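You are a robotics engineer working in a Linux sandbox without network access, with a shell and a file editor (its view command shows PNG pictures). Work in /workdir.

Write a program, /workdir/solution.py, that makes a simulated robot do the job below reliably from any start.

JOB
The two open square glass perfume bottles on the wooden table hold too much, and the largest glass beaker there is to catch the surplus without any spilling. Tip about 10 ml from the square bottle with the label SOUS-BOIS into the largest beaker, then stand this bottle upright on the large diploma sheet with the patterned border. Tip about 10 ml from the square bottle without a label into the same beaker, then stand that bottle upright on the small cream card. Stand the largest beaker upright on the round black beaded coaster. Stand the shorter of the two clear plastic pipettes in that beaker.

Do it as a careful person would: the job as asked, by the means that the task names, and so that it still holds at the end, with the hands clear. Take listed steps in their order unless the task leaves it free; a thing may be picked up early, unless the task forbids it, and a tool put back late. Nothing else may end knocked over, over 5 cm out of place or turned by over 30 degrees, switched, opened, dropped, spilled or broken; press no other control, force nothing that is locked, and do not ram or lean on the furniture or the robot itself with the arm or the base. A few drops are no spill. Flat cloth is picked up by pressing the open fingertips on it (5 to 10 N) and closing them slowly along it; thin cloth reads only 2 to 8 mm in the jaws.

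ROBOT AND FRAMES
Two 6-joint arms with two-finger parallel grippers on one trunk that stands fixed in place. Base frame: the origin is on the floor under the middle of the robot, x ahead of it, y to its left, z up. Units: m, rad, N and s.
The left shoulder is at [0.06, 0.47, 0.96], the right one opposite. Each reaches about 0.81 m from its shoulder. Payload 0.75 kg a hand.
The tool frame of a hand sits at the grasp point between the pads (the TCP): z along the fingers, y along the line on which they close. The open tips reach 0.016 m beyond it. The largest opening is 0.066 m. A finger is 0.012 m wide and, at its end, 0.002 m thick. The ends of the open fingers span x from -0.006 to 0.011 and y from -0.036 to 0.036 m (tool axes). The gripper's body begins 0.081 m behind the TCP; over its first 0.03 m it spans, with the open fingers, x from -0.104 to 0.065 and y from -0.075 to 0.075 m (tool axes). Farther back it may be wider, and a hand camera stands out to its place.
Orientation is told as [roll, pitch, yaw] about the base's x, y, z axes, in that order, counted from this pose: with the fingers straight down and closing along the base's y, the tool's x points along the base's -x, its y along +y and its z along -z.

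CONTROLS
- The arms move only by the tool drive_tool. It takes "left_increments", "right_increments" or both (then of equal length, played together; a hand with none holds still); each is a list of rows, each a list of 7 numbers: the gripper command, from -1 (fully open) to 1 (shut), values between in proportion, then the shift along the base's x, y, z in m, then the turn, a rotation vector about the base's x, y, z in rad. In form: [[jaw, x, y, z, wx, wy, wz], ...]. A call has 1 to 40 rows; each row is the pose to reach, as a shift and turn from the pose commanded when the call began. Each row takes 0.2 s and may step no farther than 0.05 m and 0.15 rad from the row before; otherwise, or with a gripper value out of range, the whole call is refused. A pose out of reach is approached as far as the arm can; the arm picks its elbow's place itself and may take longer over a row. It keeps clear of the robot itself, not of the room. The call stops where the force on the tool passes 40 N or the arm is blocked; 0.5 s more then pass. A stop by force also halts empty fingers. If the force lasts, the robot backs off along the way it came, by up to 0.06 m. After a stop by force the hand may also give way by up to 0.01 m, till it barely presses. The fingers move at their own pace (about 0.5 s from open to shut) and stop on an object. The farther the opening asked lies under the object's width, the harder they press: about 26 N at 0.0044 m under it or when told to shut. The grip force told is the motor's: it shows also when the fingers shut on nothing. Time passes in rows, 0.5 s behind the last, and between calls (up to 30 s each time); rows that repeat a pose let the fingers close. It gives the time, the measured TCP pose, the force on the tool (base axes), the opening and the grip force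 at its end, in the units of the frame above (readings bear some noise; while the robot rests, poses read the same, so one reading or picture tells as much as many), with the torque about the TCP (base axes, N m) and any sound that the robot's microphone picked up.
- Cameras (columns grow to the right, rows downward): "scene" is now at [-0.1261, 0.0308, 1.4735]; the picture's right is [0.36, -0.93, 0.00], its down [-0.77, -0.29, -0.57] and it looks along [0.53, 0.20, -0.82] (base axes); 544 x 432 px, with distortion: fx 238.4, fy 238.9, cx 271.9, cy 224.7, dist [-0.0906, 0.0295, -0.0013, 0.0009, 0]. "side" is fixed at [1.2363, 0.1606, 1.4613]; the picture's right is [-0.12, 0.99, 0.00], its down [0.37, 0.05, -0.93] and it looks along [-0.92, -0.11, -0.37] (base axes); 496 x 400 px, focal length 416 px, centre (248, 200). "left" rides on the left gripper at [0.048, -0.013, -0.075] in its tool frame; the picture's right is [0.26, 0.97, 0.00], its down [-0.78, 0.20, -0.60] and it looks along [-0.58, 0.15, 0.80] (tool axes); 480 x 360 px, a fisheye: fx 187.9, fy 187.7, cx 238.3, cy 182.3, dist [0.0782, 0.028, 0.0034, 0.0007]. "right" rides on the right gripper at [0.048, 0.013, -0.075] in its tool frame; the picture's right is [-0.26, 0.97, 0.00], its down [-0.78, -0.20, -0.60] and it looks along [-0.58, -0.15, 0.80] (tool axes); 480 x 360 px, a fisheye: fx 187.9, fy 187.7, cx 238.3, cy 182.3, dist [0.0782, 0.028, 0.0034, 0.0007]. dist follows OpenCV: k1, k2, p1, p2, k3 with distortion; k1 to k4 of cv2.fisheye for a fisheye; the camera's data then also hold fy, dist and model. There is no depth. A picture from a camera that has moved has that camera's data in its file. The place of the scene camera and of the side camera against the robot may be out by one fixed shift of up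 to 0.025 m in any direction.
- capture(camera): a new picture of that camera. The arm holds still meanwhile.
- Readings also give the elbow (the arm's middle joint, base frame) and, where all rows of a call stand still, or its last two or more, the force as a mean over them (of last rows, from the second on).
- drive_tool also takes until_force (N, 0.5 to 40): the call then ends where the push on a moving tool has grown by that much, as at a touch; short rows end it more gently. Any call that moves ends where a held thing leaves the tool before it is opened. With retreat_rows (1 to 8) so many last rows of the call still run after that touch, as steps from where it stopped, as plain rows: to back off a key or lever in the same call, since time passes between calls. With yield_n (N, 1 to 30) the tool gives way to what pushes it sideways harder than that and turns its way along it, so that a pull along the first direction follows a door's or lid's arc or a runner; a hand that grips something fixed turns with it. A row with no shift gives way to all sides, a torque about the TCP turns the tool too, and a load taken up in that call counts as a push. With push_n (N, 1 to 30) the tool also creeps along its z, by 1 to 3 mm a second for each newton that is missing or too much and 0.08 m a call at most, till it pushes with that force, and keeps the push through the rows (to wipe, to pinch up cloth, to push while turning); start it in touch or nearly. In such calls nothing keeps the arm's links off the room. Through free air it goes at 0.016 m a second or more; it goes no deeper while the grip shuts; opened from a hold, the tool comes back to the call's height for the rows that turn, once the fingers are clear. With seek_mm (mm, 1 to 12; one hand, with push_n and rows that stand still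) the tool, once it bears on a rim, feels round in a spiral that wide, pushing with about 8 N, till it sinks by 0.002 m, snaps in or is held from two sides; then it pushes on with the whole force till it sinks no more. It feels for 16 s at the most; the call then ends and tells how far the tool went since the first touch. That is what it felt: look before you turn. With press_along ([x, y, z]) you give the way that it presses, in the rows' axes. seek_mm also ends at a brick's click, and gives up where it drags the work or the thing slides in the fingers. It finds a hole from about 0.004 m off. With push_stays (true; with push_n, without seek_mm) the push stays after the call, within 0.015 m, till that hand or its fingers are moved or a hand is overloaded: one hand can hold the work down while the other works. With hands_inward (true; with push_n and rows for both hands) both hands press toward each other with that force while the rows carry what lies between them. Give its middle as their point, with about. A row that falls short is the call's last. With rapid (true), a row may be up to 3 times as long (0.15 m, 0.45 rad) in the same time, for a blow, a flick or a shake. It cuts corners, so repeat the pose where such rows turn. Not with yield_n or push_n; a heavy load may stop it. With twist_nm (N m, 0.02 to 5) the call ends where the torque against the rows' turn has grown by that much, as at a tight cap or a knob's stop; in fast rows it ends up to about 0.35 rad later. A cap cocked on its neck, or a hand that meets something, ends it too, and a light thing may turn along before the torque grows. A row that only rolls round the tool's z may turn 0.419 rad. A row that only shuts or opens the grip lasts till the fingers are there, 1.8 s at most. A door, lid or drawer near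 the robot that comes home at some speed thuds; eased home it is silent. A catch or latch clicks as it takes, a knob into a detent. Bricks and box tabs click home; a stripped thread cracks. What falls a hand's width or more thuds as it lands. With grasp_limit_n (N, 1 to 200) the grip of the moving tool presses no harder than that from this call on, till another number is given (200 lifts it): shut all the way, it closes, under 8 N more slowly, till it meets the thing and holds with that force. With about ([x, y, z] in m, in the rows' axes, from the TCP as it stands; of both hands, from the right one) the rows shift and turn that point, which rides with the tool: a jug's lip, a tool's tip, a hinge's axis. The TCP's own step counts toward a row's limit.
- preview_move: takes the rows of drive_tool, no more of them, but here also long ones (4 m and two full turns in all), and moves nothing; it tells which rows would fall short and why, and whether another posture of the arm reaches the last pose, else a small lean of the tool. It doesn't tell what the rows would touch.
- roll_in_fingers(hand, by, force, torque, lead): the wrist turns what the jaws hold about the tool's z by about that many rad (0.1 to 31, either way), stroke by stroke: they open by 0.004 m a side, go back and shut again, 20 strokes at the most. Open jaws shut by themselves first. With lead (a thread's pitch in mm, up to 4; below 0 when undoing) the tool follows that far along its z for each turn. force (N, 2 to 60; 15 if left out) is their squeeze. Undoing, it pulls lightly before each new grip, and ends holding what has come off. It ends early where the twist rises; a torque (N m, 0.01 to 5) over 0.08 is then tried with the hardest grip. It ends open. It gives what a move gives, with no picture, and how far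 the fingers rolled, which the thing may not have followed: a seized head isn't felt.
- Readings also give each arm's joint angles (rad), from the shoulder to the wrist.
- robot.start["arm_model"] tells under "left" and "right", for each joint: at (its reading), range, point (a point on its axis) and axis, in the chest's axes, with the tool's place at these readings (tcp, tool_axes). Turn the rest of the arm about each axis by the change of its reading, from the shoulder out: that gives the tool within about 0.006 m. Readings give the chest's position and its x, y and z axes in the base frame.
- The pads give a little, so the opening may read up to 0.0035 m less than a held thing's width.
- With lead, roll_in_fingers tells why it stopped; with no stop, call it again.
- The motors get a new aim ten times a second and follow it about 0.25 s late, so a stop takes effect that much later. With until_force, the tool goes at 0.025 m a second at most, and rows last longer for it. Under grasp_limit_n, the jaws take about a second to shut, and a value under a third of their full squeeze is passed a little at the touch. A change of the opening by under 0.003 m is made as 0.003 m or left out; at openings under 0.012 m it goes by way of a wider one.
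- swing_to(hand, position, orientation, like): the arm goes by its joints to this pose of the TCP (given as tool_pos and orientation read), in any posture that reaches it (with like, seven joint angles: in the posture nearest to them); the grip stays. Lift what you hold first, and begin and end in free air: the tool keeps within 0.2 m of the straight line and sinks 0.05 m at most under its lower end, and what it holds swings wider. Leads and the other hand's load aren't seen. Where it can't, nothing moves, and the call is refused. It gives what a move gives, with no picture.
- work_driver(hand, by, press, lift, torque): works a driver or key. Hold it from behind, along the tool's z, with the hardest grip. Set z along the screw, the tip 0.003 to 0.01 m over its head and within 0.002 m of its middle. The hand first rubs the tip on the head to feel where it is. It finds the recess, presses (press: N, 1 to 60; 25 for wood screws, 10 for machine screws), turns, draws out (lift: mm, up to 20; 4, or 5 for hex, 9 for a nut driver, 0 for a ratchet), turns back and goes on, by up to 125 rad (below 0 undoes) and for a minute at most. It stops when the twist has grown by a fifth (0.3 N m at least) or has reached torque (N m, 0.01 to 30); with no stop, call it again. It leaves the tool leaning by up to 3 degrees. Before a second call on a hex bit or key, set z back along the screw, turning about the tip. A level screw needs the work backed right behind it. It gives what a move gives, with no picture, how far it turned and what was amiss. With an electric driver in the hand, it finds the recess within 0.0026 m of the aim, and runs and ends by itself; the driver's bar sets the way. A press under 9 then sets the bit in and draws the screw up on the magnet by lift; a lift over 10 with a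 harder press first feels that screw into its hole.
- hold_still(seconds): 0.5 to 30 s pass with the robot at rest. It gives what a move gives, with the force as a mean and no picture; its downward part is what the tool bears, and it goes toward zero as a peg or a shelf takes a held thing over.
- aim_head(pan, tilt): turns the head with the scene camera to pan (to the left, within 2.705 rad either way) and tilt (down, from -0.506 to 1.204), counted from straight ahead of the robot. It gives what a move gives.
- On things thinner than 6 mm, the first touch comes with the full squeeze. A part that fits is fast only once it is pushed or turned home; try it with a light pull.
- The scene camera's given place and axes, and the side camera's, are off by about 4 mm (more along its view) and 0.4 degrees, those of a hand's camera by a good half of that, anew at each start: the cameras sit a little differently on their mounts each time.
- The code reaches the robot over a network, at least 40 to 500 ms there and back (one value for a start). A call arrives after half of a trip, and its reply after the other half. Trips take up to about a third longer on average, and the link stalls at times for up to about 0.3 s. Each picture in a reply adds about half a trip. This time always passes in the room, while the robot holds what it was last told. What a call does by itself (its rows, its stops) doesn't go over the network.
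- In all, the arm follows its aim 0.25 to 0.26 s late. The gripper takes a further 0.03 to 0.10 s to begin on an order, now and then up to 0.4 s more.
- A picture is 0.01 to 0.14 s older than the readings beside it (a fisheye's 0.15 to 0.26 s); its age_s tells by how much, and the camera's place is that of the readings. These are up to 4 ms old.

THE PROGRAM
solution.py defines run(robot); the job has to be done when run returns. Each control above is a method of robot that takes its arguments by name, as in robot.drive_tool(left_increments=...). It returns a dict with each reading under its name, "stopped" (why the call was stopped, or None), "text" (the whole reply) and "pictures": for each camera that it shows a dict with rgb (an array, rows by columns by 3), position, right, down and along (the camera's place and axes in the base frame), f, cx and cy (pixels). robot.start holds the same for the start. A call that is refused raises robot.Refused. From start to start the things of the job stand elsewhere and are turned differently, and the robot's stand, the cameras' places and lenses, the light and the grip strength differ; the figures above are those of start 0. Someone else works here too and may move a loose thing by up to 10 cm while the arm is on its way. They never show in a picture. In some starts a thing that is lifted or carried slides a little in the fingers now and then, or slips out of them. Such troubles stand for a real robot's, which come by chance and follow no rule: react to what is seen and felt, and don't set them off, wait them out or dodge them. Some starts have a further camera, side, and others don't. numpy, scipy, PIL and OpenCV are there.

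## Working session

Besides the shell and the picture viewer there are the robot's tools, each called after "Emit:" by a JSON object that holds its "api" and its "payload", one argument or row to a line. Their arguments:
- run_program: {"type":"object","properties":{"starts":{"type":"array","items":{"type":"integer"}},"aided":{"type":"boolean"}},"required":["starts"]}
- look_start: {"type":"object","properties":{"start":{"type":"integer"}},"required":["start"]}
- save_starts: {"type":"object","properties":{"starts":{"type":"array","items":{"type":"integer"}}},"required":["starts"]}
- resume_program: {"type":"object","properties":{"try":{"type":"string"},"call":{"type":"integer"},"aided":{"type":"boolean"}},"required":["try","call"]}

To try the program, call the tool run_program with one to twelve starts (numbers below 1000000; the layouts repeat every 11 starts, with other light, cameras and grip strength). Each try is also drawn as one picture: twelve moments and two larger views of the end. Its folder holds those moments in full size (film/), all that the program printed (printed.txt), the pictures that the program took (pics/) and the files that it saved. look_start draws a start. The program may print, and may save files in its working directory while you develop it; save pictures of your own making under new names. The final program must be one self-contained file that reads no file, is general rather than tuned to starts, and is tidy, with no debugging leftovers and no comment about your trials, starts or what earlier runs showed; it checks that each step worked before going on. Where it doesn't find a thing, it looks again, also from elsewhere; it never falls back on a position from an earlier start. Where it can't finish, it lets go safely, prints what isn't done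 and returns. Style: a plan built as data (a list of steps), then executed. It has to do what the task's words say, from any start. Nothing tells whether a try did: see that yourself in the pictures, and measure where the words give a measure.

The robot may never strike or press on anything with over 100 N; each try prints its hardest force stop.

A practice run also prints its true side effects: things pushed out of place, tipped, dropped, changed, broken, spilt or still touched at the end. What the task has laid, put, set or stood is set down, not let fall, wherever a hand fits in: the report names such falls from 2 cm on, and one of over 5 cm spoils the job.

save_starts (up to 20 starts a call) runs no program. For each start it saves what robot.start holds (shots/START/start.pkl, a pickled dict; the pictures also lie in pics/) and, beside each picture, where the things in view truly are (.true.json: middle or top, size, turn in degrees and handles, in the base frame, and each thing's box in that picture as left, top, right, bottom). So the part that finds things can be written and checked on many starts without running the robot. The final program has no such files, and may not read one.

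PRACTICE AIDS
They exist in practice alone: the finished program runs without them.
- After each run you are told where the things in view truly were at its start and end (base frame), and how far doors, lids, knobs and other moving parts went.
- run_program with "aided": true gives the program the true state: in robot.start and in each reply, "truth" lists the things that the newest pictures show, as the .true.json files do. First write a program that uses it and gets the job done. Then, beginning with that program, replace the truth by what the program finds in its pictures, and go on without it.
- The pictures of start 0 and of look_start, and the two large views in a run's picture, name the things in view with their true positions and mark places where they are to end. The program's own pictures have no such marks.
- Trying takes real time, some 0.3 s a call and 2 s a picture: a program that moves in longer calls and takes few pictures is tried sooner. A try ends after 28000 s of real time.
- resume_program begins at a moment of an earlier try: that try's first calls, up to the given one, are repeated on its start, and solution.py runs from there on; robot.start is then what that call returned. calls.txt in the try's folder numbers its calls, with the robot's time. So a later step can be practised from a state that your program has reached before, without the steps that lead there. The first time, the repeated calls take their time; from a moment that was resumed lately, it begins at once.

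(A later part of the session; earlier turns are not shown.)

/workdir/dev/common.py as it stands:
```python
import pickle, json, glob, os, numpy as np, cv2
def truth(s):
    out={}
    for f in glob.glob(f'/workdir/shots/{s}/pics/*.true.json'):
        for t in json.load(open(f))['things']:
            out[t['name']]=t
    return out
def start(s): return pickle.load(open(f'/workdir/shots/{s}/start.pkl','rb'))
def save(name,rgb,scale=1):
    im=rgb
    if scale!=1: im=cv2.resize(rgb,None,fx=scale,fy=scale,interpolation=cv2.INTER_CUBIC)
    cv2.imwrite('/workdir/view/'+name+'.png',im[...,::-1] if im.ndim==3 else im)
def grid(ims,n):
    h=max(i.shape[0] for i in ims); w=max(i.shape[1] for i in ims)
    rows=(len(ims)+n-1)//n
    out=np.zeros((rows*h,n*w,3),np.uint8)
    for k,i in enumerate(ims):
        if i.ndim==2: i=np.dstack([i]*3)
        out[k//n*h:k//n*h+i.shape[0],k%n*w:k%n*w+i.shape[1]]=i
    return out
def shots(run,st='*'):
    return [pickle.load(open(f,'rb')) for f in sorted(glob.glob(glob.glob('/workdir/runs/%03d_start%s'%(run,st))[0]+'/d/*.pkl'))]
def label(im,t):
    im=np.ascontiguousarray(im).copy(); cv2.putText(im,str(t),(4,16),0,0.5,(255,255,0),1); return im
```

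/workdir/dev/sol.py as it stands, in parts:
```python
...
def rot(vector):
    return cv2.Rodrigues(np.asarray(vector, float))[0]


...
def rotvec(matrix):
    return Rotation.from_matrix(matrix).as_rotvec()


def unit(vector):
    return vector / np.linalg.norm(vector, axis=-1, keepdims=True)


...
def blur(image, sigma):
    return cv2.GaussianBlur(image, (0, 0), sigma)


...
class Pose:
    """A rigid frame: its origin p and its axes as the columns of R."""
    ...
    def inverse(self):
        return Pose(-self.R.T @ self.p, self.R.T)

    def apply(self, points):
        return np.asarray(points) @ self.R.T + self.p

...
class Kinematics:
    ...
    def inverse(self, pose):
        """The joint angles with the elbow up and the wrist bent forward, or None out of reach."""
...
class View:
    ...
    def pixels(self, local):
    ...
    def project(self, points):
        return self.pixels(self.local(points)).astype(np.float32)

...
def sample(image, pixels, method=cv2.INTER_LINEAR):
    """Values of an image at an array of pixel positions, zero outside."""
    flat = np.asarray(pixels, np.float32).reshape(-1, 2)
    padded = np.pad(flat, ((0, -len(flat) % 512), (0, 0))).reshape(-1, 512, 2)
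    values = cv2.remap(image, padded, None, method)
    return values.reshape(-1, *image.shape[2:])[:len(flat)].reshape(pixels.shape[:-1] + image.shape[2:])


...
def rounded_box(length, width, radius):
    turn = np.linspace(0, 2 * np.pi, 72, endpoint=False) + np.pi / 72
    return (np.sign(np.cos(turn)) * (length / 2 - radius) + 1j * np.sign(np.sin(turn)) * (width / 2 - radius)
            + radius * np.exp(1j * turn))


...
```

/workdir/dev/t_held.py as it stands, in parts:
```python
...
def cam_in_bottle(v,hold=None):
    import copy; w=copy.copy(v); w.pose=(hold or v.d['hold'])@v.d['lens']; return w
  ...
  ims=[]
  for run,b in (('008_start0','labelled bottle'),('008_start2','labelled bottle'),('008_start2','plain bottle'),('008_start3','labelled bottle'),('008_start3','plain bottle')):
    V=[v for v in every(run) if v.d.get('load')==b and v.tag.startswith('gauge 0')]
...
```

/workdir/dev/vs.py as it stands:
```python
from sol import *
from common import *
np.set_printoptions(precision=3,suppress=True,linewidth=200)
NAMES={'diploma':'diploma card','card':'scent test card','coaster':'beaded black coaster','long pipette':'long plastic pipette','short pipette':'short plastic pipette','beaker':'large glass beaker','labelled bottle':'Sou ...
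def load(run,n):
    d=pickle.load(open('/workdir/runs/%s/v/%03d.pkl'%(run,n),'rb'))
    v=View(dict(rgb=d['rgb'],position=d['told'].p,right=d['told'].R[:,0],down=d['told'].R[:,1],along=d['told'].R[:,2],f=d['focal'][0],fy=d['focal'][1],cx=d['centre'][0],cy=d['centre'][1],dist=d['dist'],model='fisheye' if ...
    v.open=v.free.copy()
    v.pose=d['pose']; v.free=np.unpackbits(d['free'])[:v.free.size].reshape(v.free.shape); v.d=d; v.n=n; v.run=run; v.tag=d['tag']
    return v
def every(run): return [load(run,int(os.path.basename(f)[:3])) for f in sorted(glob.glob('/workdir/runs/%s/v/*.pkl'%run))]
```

View /workdir/view/a.png

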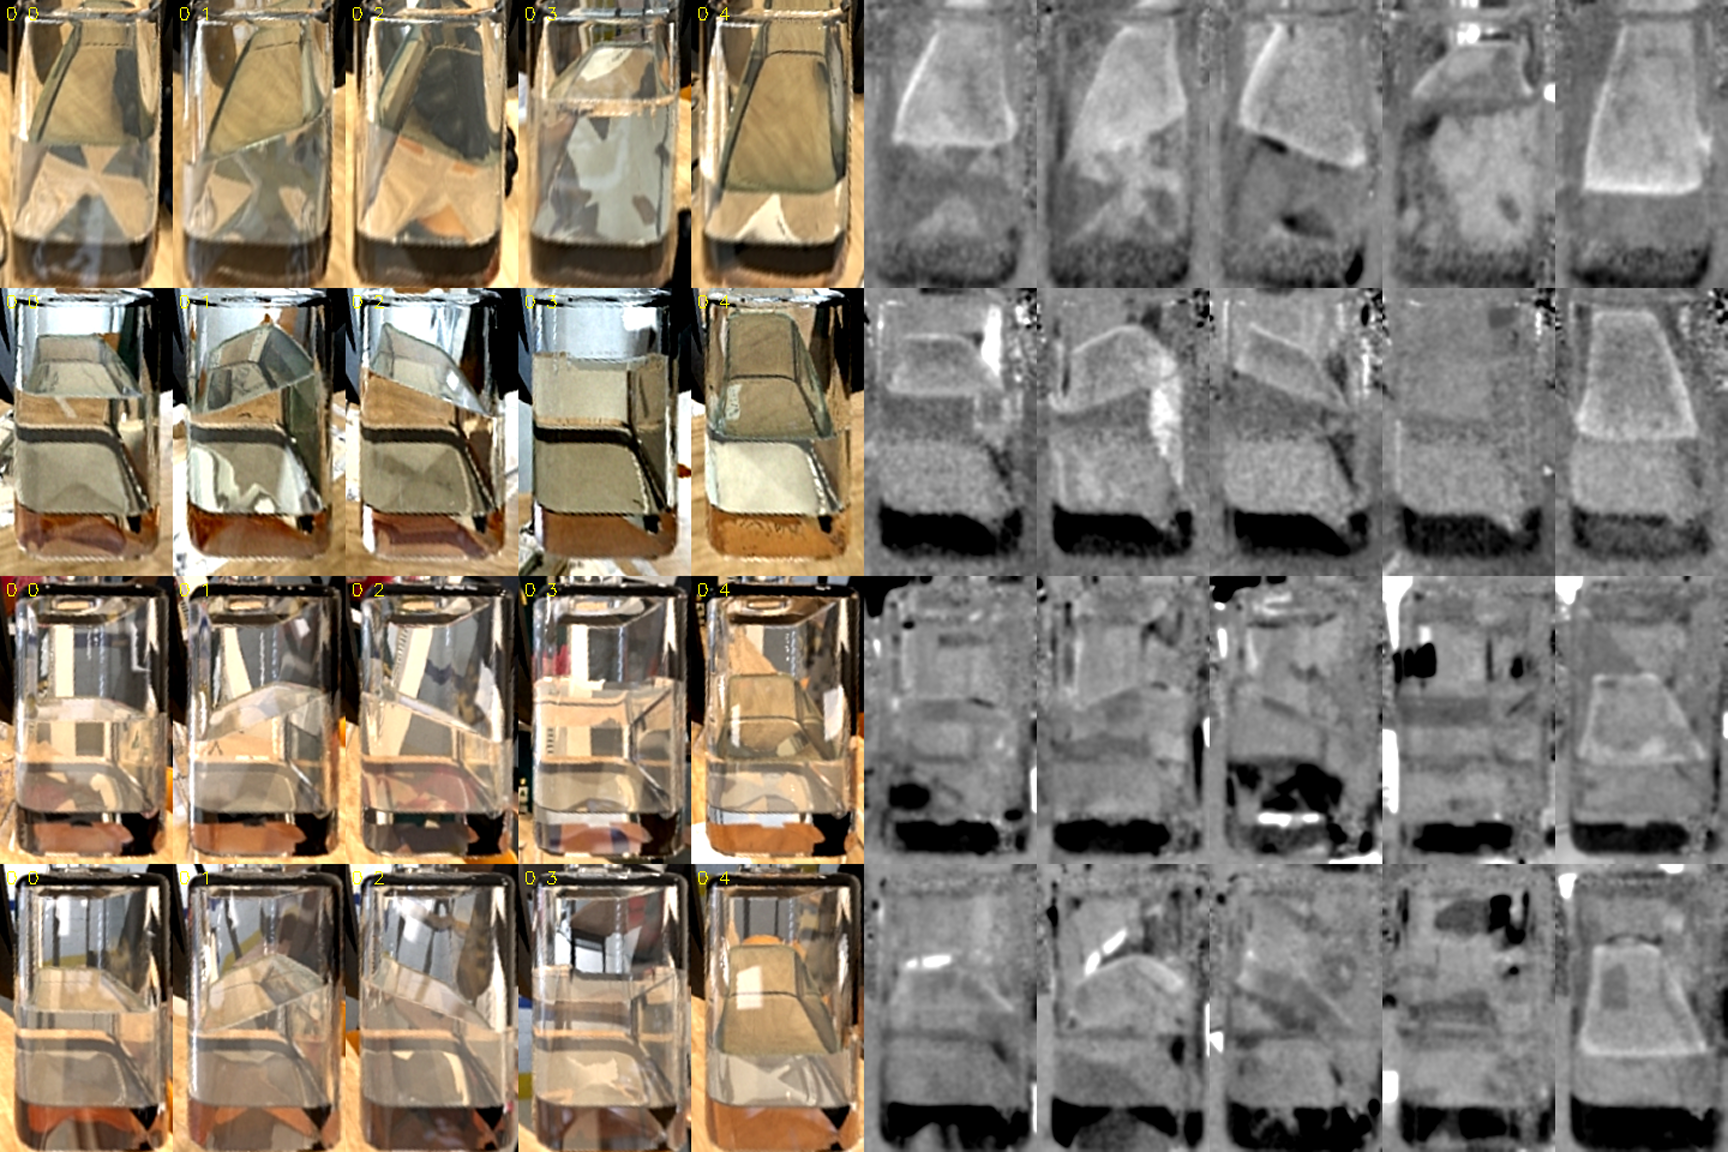

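```bash
cd /workdir/dev && cat > held.py <<'EOF'
from vs import *
import copy
def rounded_solid(half,low,high,r,corner=None):
    ring=lambda inset,z: (lambda o:np.c_[o.real,o.imag,np.full(len(o),z)])(rounded_box(2*(half[0]-inset),2*(half[1]-inset),(corner or min(half))-inset))
    T=np.linspace(0,np.pi/2,5)
    return np.concatenate([ring(r*(1-np.cos(t)),z) for t in T for z in (low+r*(1-np.sin(t)),high-r*(1-np.sin(t)))])
P0=dict(a=0.029,b=0.017,H=0.057,r=0.003,c=0.005,cr=0.0097,c0=0.0665,c1=0.071)
def solids(P): return [rounded_solid((P['a'],P['b']),0,P['H'],P['r'],P['c']), rounded_solid((P['cr'],)*2,P['c0'],P['c1'],0.001)]
def contour(cloud,eye,count):
    local=eye.inverse().apply(cloud)
    loop=cloud[cv2.convexHull(np.float32(local[:,:2]/local[:,2:]),returnPoints=False).ravel()]
    loop=np.r_[loop,loop[:1]]; rays=unit(loop-eye.p)
    length=np.r_[0,np.cumsum(np.linalg.norm(np.diff(rays,axis=0),axis=1))]
    return np.transpose([np.interp(np.linspace(0,length[-1],count,endpoint=False),length,c) for c in loop.T])
def field(V):
    E=0
    for v in V:
        c=np.log(v.rgb.astype(np.float32)+8); gy,gx=np.gradient(blur(c,0.8),axis=(0,1))
        e=((gx+1j*gy)**2).mean(-1); E=E+e/(abs(e)+0.03**2)/len(V)
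    return np.float32(np.dstack([E.real,E.imag]))
def scorer(v,E,eye,S,out=0.5):
    loops=[contour(c,eye,n) for c,n in zip(S,(110,30))]
    pts=np.concatenate(loops); N=[]
    for l in loops:
        px=v.pixels(eye.inverse().apply(l)); t=(np.roll(px,-1,0)-np.roll(px,1,0))@[1,1j]; N.append(-1j*t/abs(t))
    n=np.concatenate(N); n2=np.c_[(n*n).real,(n*n).imag]; nn=np.c_[n.real,n.imag]
    inv=eye.inverse()
    def score(X,E):
        X=np.atleast_2d(X); R=Rotation.from_rotvec(X[:,3:]).as_matrix(); c=np.array([0,0,0.035])
        p=np.einsum('kij,nj->kni',R,pts-c)+c+X[:,None,:3]
        px=v.pixels(np.float32(inv.apply(p)))
        return (np.sum(sample(E,px)*n2,-1)-out*np.maximum(np.sum(sample(E,px+3.5*nn)*n2,-1),0)).mean(1)
    return score
def move(x): c=np.array([0,0,0.035]); R=rot(x[3:]); return Pose(x[:3]+c-R@c,R)
def fit(V,hold,lens,S,out=0.5,E=None):
    E=field(V) if E is None else E; v=V[0]
    sc=scorer(v,E,hold@lens,S,out)
    G=np.array([[x,0,z,0,t,0] for x in np.arange(-12,12.1,1.5)*1e-3 for z in np.arange(-15,6.1,1)*1e-3 for t in np.radians(np.arange(-12,12.1,2))])
    s=sc(G,blur(E,1.3)); best=None
    for k in np.argsort(-s)[:60:6]:
        h=move(G[k]).inverse()@hold; sc=scorer(v,E,h@lens,S,out); x=np.zeros(6)
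        spread=np.array([0.0015,0.0007,0.0015,0.008,0.03,0.015])
        rng=np.random.default_rng(0)
        for sh in (0.7,0.5,0.35,0.2,0.1):
            X=x+rng.normal(size=(200,6))*spread*sh; f=sc(X,E)-0.004*np.sum((X/spread)[:,[1,3,5]]**2,1); o=np.argsort(-f)[:10]; x=X[o].mean(0)
        if not best or f.max()>best[0]: best=f.max(),move(x).inverse()@h
    return best
def true_hold(v,off):
    t=v.d['truth'][NAMES[v.d['load']]]; B=v.d['tool']@v.d['hold'].inverse()
    return B.R.T@(np.array(t['centre'])-off-B.apply([0,0,0.0355])),t['tilt']
def groups(run):
    G={}
    for v in every(run):
        if v.d.get('load') and 'bottle' in v.d['load']: G.setdefault((v.d['load'],v.tag[:-2] if v.tag.startswith('gauge') else v.tag+str(v.n)),[]).append(v)
    return G
def delta(h,h0):
    m=h0@h.inverse(); c=np.array([0,0,0.0355]); return np.r_[(m.apply(c)-c)*1000,np.degrees(rotvec(m.R))]
if __name__=='__main__':
  import time
  S=solids(P0)
  for run in ('008_start0','008_start2','008_start3'):
    last={}; off={}
    for (b,tag),V in groups(run).items():
        v=V[0]; V=V[:3]; t0=time.time()
        if b not in off: B=v.d['tool']@v.d['hold'].inverse(); off[b]=np.array(v.d['truth'][NAMES[b]]['centre'])-B.apply([0,0,0.0355])
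        f,h=fit(V,last.get(b,v.d['hold']),v.d['lens'],S)
        if len(V)>1: last[b]=h
        d,tilt=true_hold(v,off[b]); B=v.d['tool']@h.inverse()
        if v.n<50: print(run[-1],b[:5],tag.ljust(11),'%.2f'%f,np.round(delta(h,v.d['hold']),1),'true',np.round(d*1000),'tilt %.1f true %d'%(np.degrees(np.arccos(B.R[2,2])),tilt))
  print(time.time()-t0)
EOF
OMP_NUM_THREADS=1 python held.py
```

```text
0 label gauge 0     0.37 [ 10.    0.6 -13.1   0.4   8.6  -0.4] true [0. 0. 0.] tilt 8.5 true 0
0 label tip7        0.45 [ 2.3  1.3 -5.7  0.3 -1.2 -0.5] true [-1.  1. -1.] tilt 58.3 true 60
0 label gauge 80.0  0.43 [ 2.4  1.2 -5.6  0.4 -2.7 -0.4] true [-0. -0. -0.] tilt 5.3 true 3
0 label tip11       0.45 [ 6.9  0.7 -0.7  0.3  1.1 -0.4] true [-2.  1. -0.] tilt 60.7 true 59
0 label gauge 88.0  0.44 [ 3.1  0.9 -5.   0.6  0.5 -0.8] true [-0. -0. -0.] tilt 2.1 true 2
0 label tip15       0.43 [ 2.3  1.2 -5.6  0.6 -2.6 -0.2] true [-1.  0. -1.] tilt 57.4 true 60
0 label gauge 95.7  0.42 [ 3.2  0.9 -4.9  0.7  0.6 -0.8] true [-0. -0. -0.] tilt 2.1 true 3
0 label inspect21   0.43 [ 3.3  0.9 -4.7  0.9  2.7 -1.1] true [-1. -3.  0.] tilt 5.2 true 2
0 label tour23      0.51 [ 2.2  0.8 -0.   0.4 -0.3 -0.4] true [ 0. -1. -0.] tilt 3.7 true 3
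0 label tour24      0.49 [ 2.9  0.9 -0.2  0.6  1.4 -0.4] true [-1. -3. -0.] tilt 26.5 true 25
0 label tour25      0.40 [ 2.6  1.2 -4.8  0.7  1.3 -0.2] true [3. 0. 0.] tilt 2.6 true 4
0 label tour26      0.47 [ 2.9  0.8 -0.5  0.7  1.8 -0.4] true [-1. -0.  0.] tilt 26.8 true 25
0 plain gauge 0     0.43 [ 3.4  1.  -0.1 -0.1  0.9 -0.6] true [0. 0. 0.] tilt 0.7 true 1
0 plain tip37       0.47 [ 7.8  0.7 -0.1 -0.5  3.3 -0.4] true [0. 1. 1.] tilt 63.9 true 61
0 plain gauge 80.2  0.45 [ 3.5  0.9 -0.1 -0.2  0.1 -0.8] true [-0.  0. -0.] tilt 2.6 true 3
0 plain tip41       0.46 [ 7.8  0.6 -0.3 -0.6  2.9 -0.7] true [0. 1. 0.] tilt 62.7 true 60
0 plain gauge 87.6  0.44 [ 4.   1.1 -5.8 -0.1 -2.2 -0.6] true [ 1. -0.  0.] tilt 4.2 true 2
0 plain tip45       0.45 [ 3.7  1.2 -5.7 -0.4 -2.  -0.1] true [-0.  1.  1.] tilt 58.1 true 60
0 plain gauge 96.1  0.43 [ 3.9  0.9 -0.1  0.  -0.2 -0.7] true [ 1.  0. -0.] tilt 2.3 true 2
2 label gauge 0     0.39 [ 12.2  -1.  -12.   -0.1  13.1   0.6] true [0. 0. 0.] tilt 12.8 true 0
2 label tip9        0.37 [ 9.9 -1.  -9.6 -0.5 10.3  0.4] true [2. 4. 1.] tilt 70.2 true 60
2 label gauge 80.2  0.39 [ 16.1  -1.2 -24.5  -0.3  20.9   0.4] true [-0.  0. -6.] tilt 20.8 true 1
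2 label tip13       0.39 [  8.6  -1.1 -12.9  -0.3   7.3   0.3] true [ 5.  3. -6.] tilt 67.4 true 56
2 label gauge 88.2  0.35 [ 24.6  -1.  -34.9  -0.4  22.3  -0.1] true [  3.  -0. -10.] tilt 22.2 true 4
2 label tip17       0.38 [ 23.1  -1.  -29.5  -0.7  18.9  -0.3] true [  8.   4. -14.] tilt 79.2 true 52
2 label gauge 95.8  0.38 [ 23.   -0.9 -29.3  -0.7  19.    0.2] true [  6.  -1. -14.] tilt 19.1 true 8
2 label inspect23   0.39 [ 20.5  -1.1 -27.5  -1.   23.6  -0.3] true [  9.  -4. -14.] tilt 31.6 true 1
2 plain gauge 0     0.40 [ 4.  -0.9  0.9 -0.5 -3.2  0.5] true [0. 0. 0.] tilt 3.1 true 1
2 plain tip34       0.42 [ 4.5 -1.1  0.9 -0.6 -2.5  0.1] true [5. 4. 2.] tilt 57.1 true 60
2 plain gauge 79.9  0.44 [ 4.6 -1.1  0.8 -0.4 -3.3  0.7] true [ 1.  0. -0.] tilt 4.0 true 1
2 plain tip38       0.46 [12.6 -0.9 -5.4 -0.5  2.2  0.2] true [ 4.  4. -7.] tilt 62.7 true 59
2 plain gauge 88.1  0.44 [ 7.4 -1.2 -6.  -0.4 -0.8  0.5] true [ 2.  0. -7.] tilt 1.1 true 1
2 plain tip42       0.43 [ 18.2  -0.9 -20.2  -0.6   4.2  -0.1] true [  8.   4. -10.] tilt 64.3 true 56
2 plain gauge 96.1  0.37 [ 11.3  -1.4 -14.1  -0.2  -2.5   0.2] true [  5.   0. -10.] tilt 2.6 true 4
2 plain inspect48   0.38 [ 21.8  -1.5 -19.9  -0.5  -0.6  -0.4] true [ 13.  -3. -19.] tilt 11.8 true 3
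3 label gauge 0     0.45 [-0.6 -0.3 -0.1 -0.1 -1.8 -0.3] true [0. 0. 0.] tilt 1.6 true 1
3 label tip7        0.57 [ 2.  -1.3 -1.9 -0.2 -1.5  0.5] true [1. 1. 1.] tilt 58.6 true 60
3 label gauge 80.3  0.50 [ 0.9 -1.1 -0.8 -0.6 -5.   0.4] true [-1.  0. -0.] tilt 4.6 true 1
3 label tip11       0.54 [ 0.3 -1.  -0.2 -0.7 -7.1  0.2] true [0. 0. 0.] tilt 53.2 true 60
3 label gauge 88.0  0.56 [ 2.1 -1.2 -1.9 -0.4 -1.4  0.7] true [-1. -0. -0.] tilt 1.7 true 0
3 label tip15       0.58 [ 1.8 -0.8 -1.9 -0.5 -2.   0.9] true [0. 1. 0.] tilt 57.6 true 60
3 label gauge 96.2  0.55 [ 2.2 -1.4 -2.1 -0.2 -1.3  0.5] true [-0. -0. -0.] tilt 1.7 true 0
3 label inspect21   0.48 [ 1.6 -1.2  0.   0.  -1.3  0.6] true [ 1. -2. -0.] tilt 9.7 true 11
3 plain gauge 0     0.46 [ 0.7 -1.1 -2.  -0.   1.8  1. ] true [0. 0. 0.] tilt 2.4 true 1
3 plain tip32       0.54 [ 0.7 -1.  -2.6  0.2 -2.   1.2] true [1. 0. 1.] tilt 58.3 true 60
3 plain gauge 80.4  0.55 [ 0.9 -1.2 -2.5  0.1 -1.7  0.8] true [ 0.  0. -1.] tilt 1.7 true 0
3 plain tip36       0.54 [ 0.8 -1.1 -2.5 -0.1 -2.3  0.5] true [ 0. -1. -0.] tilt 57.8 true 60
3 plain gauge 88.3  0.55 [ 0.9 -1.2 -2.6 -0.  -2.   0.6] true [ 1.  1. -1.] tilt 2.3 true 0
3 plain tip40       0.52 [ 0.7 -1.  -2.9  0.1 -1.7  0.9] true [0. 1. 1.] tilt 58.3 true 60
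3 plain gauge 96.2  0.56 [ 1.1 -1.1 -2.6 -0.1 -1.7  0.8] true [-0.  1. -1.] tilt 1.4 true 0
3 plain inspect46   0.54 [ 3.3 -1.  -4.8 -0.3  4.   0.5] true [ 0.  2. -0.] tilt 38.6 true 35
0.7664124965667725
```

```bash
cd /workdir/dev && cat > t_held2.py <<'EOF'
from held import *
from t_held import cam_in_bottle
ims=[];ims2=[]
for run,b,lim in (('008_start3','labelled bottle',99),('008_start3','plain bottle',99),('008_start2','plain bottle',37),('008_start2','labelled bottle',9),('008_start0','labelled bottle',99),('008_start0','plain bottle',99)):
    V=[v for v in every(run) if v.d.get('load')==b and v.n<=lim]
    E=field(V); w=cam_in_bottle(V[0]); step=0.000125
    for X,zr,out in ((-0.029,(0.062,-0.006),ims),(0,(0.078,0.05),ims2)):
        z,y=np.mgrid[zr[0]:zr[1]:-step,0.018:-0.018:-step]
        px=w.project(np.stack([np.full_like(y,X),y,z],-1)); e=sample(E,px,cv2.INTER_CUBIC)@[1,1j]
        t=np.gradient(px@[1,1j],axis=1); t=t/abs(t); e=(e*np.conj(t*t)).real
        im=np.uint8(np.clip(np.dstack([-e,-e*0.7+0*e,e])*300,0,255)); im[...,1]=np.clip(abs(e)*220,0,255)
        for zz in np.arange(-5,80,5):
            r=int((zr[0]-zz/1000)/step)
            if 0<=r<len(im): im[r,:10 if zz%10==0 else 5]=255; cv2.putText(im,str(zz),(12,r+4),0,0.35,(255,255,255),1)
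        for yy in range(-15,16,5): im[-8:,int((0.018-yy/1000)/step)]=255
        out.append(im)
save('a',np.vstack([grid(ims2,6),grid(ims,6)]))
EOF
python t_held2.py
```

```text
(no output)
```

View /workdir/view/a.png

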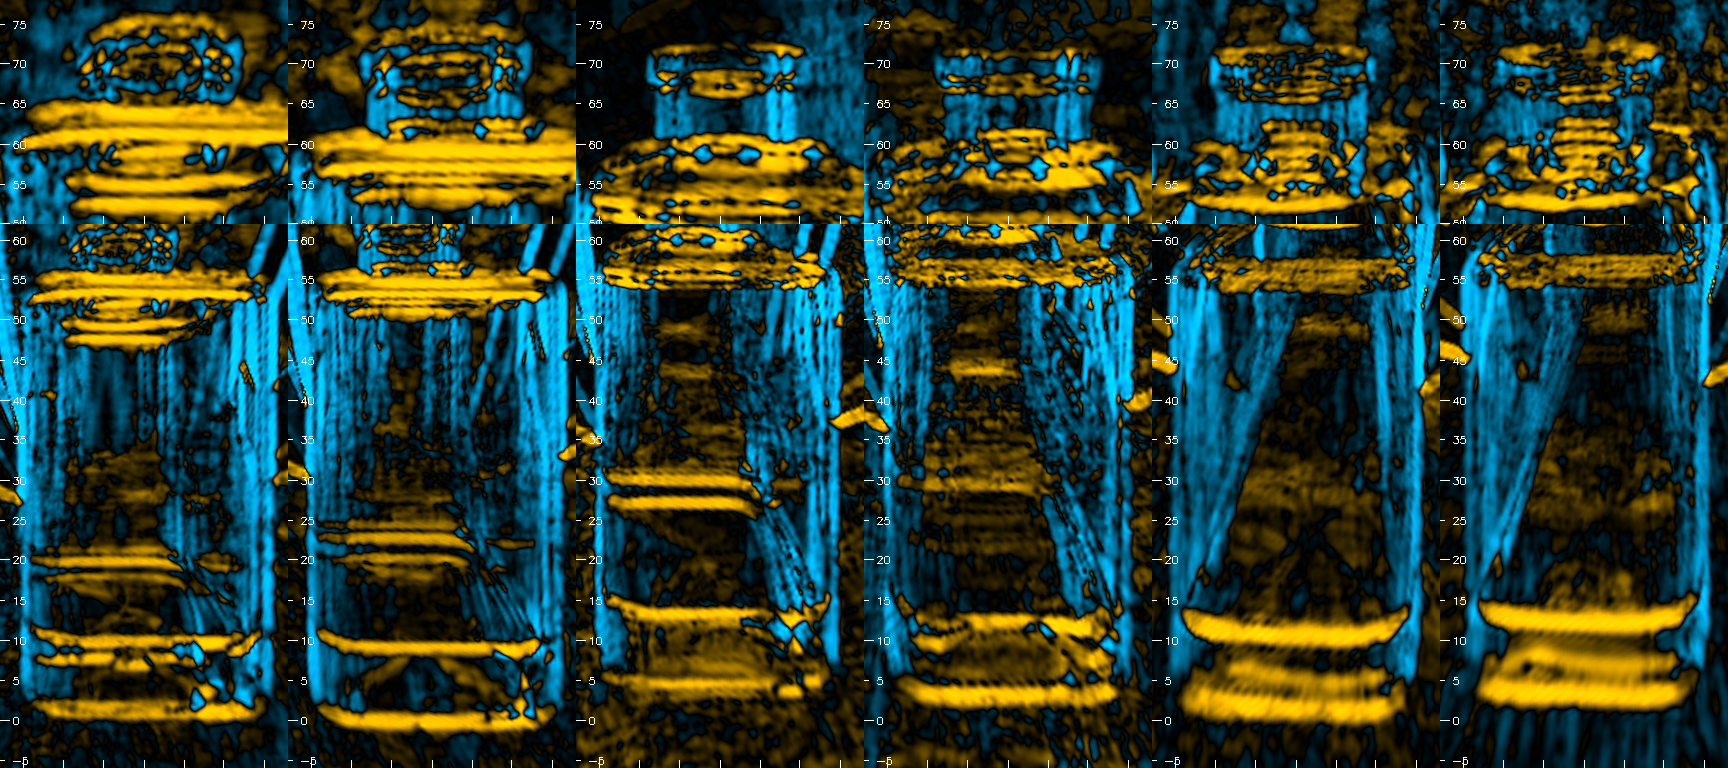

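```bash
cd /workdir; ls; ls src dev runs; wc -l src/*.py; cat src/p00_head.py src/p10_geom.py src/p20_arm.py src/p30_view.py
```

```text
dev
pics
runs
shots
solution.py
src
start0
view
dev:
__pycache__
build.py
cache
cam.py
common.py
ds.py
edit.py
exp1.py
exp2.py
exp3.py
fake.py
held.py
kin.py
reg.py
sol.py
t_cal.py
t_cal2.py
t_det.py
t_face.py
t_face2.py
t_fric.py
t_geo.py
t_held.py
t_held2.py
t_hull.py
t_lab.py
t_lab2.py
t_lab3.py
t_mod2.py
t_model.py
t_plan.py
t_plan2.py
t_plan3.py
t_plan4.py
t_prof.py
t_reg.py
t_reg2.py
t_tune.py
t_tune2.py
t_z.py
vs.py
wrap.py

runs:
002_start0
003_start0
004_start0
005_start0
005_start1
005_start6
005_start8
006_start0
007_start2
007_start3
007_start5
007_start9
008_start0
008_start2
008_start3

src:
p00_head.py
p10_geom.py
p20_arm.py
p30_view.py
p35_calib.py
p40_things.py
p45_hull.py
p50_hand.py
p60_bench.py
p70_ways.py
p80_skills.py
p90_run.py
   20 src/p00_head.py
   78 src/p10_geom.py
   67 src/p20_arm.py
   77 src/p30_view.py
  159 src/p35_calib.py
  228 src/p40_things.py
  123 src/p45_hull.py
   96 src/p50_hand.py
  190 src/p60_bench.py
  137 src/p70_ways.py
  122 src/p80_skills.py
   98 src/p90_run.py
 1395 total
"""Decant two perfume bottles into a beaker, then put bottles, beaker and pipette in their places.

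The hands first survey the table. Matching the wood grain between their pictures and the head's
gives the table's height and each arm's joint offsets. Things are then found by fitting their
outlines to several pictures, and the amount poured is read from the level in the held bottle.
"""
import heapq
import itertools
import math
from dataclasses import dataclass, field, replace

import cv2
import numpy as np
from scipy.optimize import least_squares, minimize
from scipy.signal import fftconvolve
from scipy.spatial.transform import Rotation

SIDES = ("left", "right")
UP = np.array([0.0, 0.0, 1.0])
AZIMUTHS = np.radians(np.arange(0, 360, 15))


# ---------------------------------------------------------------- geometry

def rot(vector):
    return cv2.Rodrigues(np.asarray(vector, float))[0]


def about_y(angle):
    c, s = math.cos(angle), math.sin(angle)
    return np.array([[c, 0, s], [0, 1, 0], [-s, 0, c]])


def about_z(angle):
    c, s = math.cos(angle), math.sin(angle)
    return np.array([[c, -s, 0], [s, c, 0], [0, 0, 1]])


def rotvec(matrix):
    return Rotation.from_matrix(matrix).as_rotvec()


def unit(vector):
    return vector / np.linalg.norm(vector, axis=-1, keepdims=True)


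def wrap(angle, period=2 * np.pi):
    return (angle + period / 2) % period - period / 2


def heading(angle):
    return np.array([np.cos(angle), np.sin(angle), 0.0])


def bearing(vector):
    return np.arctan2(vector[1], vector[0])


def blur(image, sigma):
    return cv2.GaussianBlur(image, (0, 0), sigma)


@dataclass(frozen=True)
class Pose:
    """A rigid frame: its origin p and its axes as the columns of R."""
    p: np.ndarray
    R: np.ndarray

    def __matmul__(self, other):
        return Pose(self.p + self.R @ other.p, self.R @ other.R)

    def inverse(self):
        return Pose(-self.R.T @ self.p, self.R.T)

    def apply(self, points):
        return np.asarray(points) @ self.R.T + self.p

    def shifted(self, shift):
        return Pose(self.p + shift, self.R)

    def backed(self, distance):
        return self.shifted(-distance * self.R[:, 2])

    def nudged(self, step):
        """Shifted by step[:3] and turned about its origin by step[3:], in the outer axes."""
        return Pose(self.p + step[:3], rot(step[3:6]) @ self.R)

    def offset_from(self, other):
        return np.r_[self.p - other.p, rotvec(self.R @ other.R.T)]


def small_pose(step):
    return Pose(np.array(step[:3], float), rot(step[3:6]))


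def hand_axes(azimuth, pitch):
    """Tool axes for fingers that point along azimuth, pitch below level, and close sideways."""
    return about_z(azimuth) @ about_y(pitch + np.pi / 2)


# ---------------------------------------------------------------- arms

class Kinematics:
    """A six-joint arm with a spherical wrist, with the offsets of its joints and of its camera."""

    def __init__(self, start, side):
        model = start["arm_model"][side]
        used = [i for i, axis in enumerate(model["axis"]) if np.any(axis)]
        point, axis, at = (np.array(model[key], float)[used] for key in ("point", "axis", "at"))
        upper, fore, tool = point[2] - point[1], point[4] - point[2], np.array(model["tcp"]) - point[4]
        self.shoulder = point[1] + start["chest position"]
        self.upper, self.fore, self.tool = (float(np.linalg.norm(link)) for link in (upper, fore, tool))
        sign = np.sign([axis[0] @ UP, 1, 1, axis[3] @ fore, 1, axis[5] @ tool])
        self.crook = np.arctan2(upper @ heading(sign[0] * at[0]), upper[2]) - at[1]
        self.low, self.high = np.sort(np.array(model["range"])[used] * sign[:, None]).T
        self.mount = told_pose(start, side).inverse() @ picture_pose(start["pictures"][side])
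        self.offsets, self.mount_error = np.zeros(6), np.zeros(6)

    def chain(self, q):
        """The elbow's place and the tool's pose at the joint angles q."""
        waist = about_z(q[0])
        elbow = self.shoulder + self.upper * waist @ about_y(q[1] + self.crook)[:, 2]
        forearm = waist @ about_y(q[1] + q[2])
        axes = forearm @ about_z(q[3]) @ about_y(q[4]) @ about_z(q[5])
        return elbow, Pose(elbow + self.fore * forearm[:, 2] + self.tool * axes[:, 2], axes)

    def forward(self, q):
        return self.chain(q)[1]

    def inverse(self, pose):
        """The joint angles with the elbow up and the wrist bent forward, or None out of reach."""
        x, y, z = pose.p - self.tool * pose.R[:, 2] - self.shoulder
        cosine = (x * x + y * y + z * z - self.upper ** 2 - self.fore ** 2) / (2 * self.upper * self.fore)
        if abs(cosine) >= 1:
            return None
        bend, waist = math.acos(cosine), math.atan2(y, x)
        lean = (math.atan2(math.hypot(x, y), z)
                - math.atan2(self.fore * math.sin(bend), self.upper + self.fore * cosine))
        m = (about_z(waist) @ about_y(lean + bend)).T @ pose.R
        return np.array([waist, lean - self.crook, bend + self.crook, math.atan2(m[1, 2], m[0, 2]),
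                         math.atan2(math.hypot(m[0, 2], m[1, 2]), m[2, 2]), math.atan2(m[2, 1], -m[2, 0])])

    def comfort(self, q):
        """How far, in rad, the joints are from their ends, a straight elbow and a straight wrist."""
        return min((q - self.low).min(), (self.high - q).min(), q[2] - self.crook - 0.3, q[4] - 0.15,
                   2.1 - abs(q[3]))

    def lens(self, error=None):
        """The camera's true pose on the tool."""
        return small_pose(self.mount_error if error is None else error) @ self.mount

    def camera(self, readings, errors=None):
        """The camera's true pose at these joint readings."""
        errors = np.r_[self.offsets, self.mount_error] if errors is None else errors
        return self.forward(readings + errors[:6]) @ self.lens(errors[6:])


def picture_pose(picture):
    u, _, vt = np.linalg.svd(np.c_[picture["right"], picture["down"], picture["along"]])
    return Pose(np.array(picture["position"], float), u @ vt)


def told_pose(reply, side):
    axes = Rotation.from_euler("xyz", reply[side + "_orientation"]).as_matrix() @ hand_axes(0, np.pi / 2)
    return Pose(np.array(reply[side + "_tool_pos"], float), axes)


# ---------------------------------------------------------------- pictures

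class View:
    """One picture, its lens and the best known pose of its camera."""

    def __init__(self, picture, arm=None):
        self.rgb, self.arm = np.ascontiguousarray(picture["rgb"]), arm
        self.told = self.pose = picture_pose(picture)
        if arm:
            self.readings = arm.inverse(self.told @ arm.mount.inverse())
            self.pose = arm.camera(self.readings)
        self.focal = [float(picture["f"]), float(picture.get("fy", picture["f"]))]
        self.centre = [float(picture["cx"]), float(picture["cy"])]
        self.dist = [float(k) for k in picture.get("dist", [0] * 5)]
        self.fisheye = picture.get("model") == "fisheye"
        channels = np.log(self.rgb.astype(np.float32) + 8)
        self.light, self.pale = channels.mean(-1), channels[..., 2] - channels[..., 0]
        self.free = np.pad(np.ones(np.subtract(self.light.shape, 4), np.uint8), 2)
        if self.fisheye:
            rows, columns = np.indices(self.light.shape)
            self.free[np.hypot(columns - self.centre[0], rows - self.centre[1]) > 0.48 * columns.shape[1]] = 0

    def pixels(self, local):
        x, y, z = np.moveaxis(local, -1, 0)
        k = self.dist
        if self.fisheye:
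            r = np.hypot(x, y) + 1e-9
            t = np.minimum(np.arctan2(r, z), 1.45)
            s = t * t
            gain = t * (1 + s * (k[0] + s * (k[1] + s * (k[2] + s * k[3])))) / r
            x, y = x * gain, y * gain
        else:
            x, y = x / np.maximum(z, 1e-3), y / np.maximum(z, 1e-3)
            s = np.minimum(x * x + y * y, 4)
            gain = 1 + s * (k[0] + s * (k[1] + s * k[4]))
            x, y = (x * gain + 2 * k[2] * x * y + k[3] * (s + 2 * x * x),
                    y * gain + 2 * k[3] * x * y + k[2] * (s + 2 * y * y))
        return np.stack([x * self.focal[0] + self.centre[0], y * self.focal[1] + self.centre[1]], -1)

    def local(self, points):
        points = np.asarray(points)
        return (points - self.pose.p.astype(points.dtype)) @ self.pose.R.astype(points.dtype)

    def project(self, points):
        return self.pixels(self.local(points)).astype(np.float32)

    def footprint(self, points, height):
        """The size on the level plane at this height that one pixel covers at the points."""
        x, y, z = np.moveaxis(points - self.pose.p.astype(np.float32), -1, 0)
        return (x * x + y * y + z * z) ** 0.75 / (self.focal[0] * max(float(self.pose.p[2] - height), 1e-3) ** 0.5)

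    def hide(self, corners):
        """Mark what the convex body with these corners covers as unseen."""
        pairs = np.array(list(itertools.combinations(corners, 2)))
        edges = np.linspace(pairs[:, 0], pairs[:, 1], 9).reshape(-1, 3)
        cv2.fillConvexPoly(self.free, cv2.convexHull(np.int32(self.project(edges))), 0)


def sample(image, pixels, method=cv2.INTER_LINEAR):
    """Values of an image at an array of pixel positions, zero outside."""
    flat = np.asarray(pixels, np.float32).reshape(-1, 2)
    padded = np.pad(flat, ((0, -len(flat) % 512), (0, 0))).reshape(-1, 512, 2)
    values = cv2.remap(image, padded, None, method)
    return values.reshape(-1, *image.shape[2:])[:len(flat)].reshape(pixels.shape[:-1] + image.shape[2:])


def level_grid(low, high, z, step):
    x, y = np.meshgrid(np.arange(low[0], high[0], step), np.arange(low[1], high[1], step), indexing="ij")
    return np.stack([x, y, np.full_like(x, z)], -1).astype(np.float32)


def hit_level(pose, rays, z):
    """Where rays, given in a camera's axes, meet the level plane at height z."""
    rays = rays @ pose.R.T
    return pose.p[:2] + rays[..., :2] * (z - pose.p[2]) / np.minimum(rays[..., 2:], -1e-3)
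```

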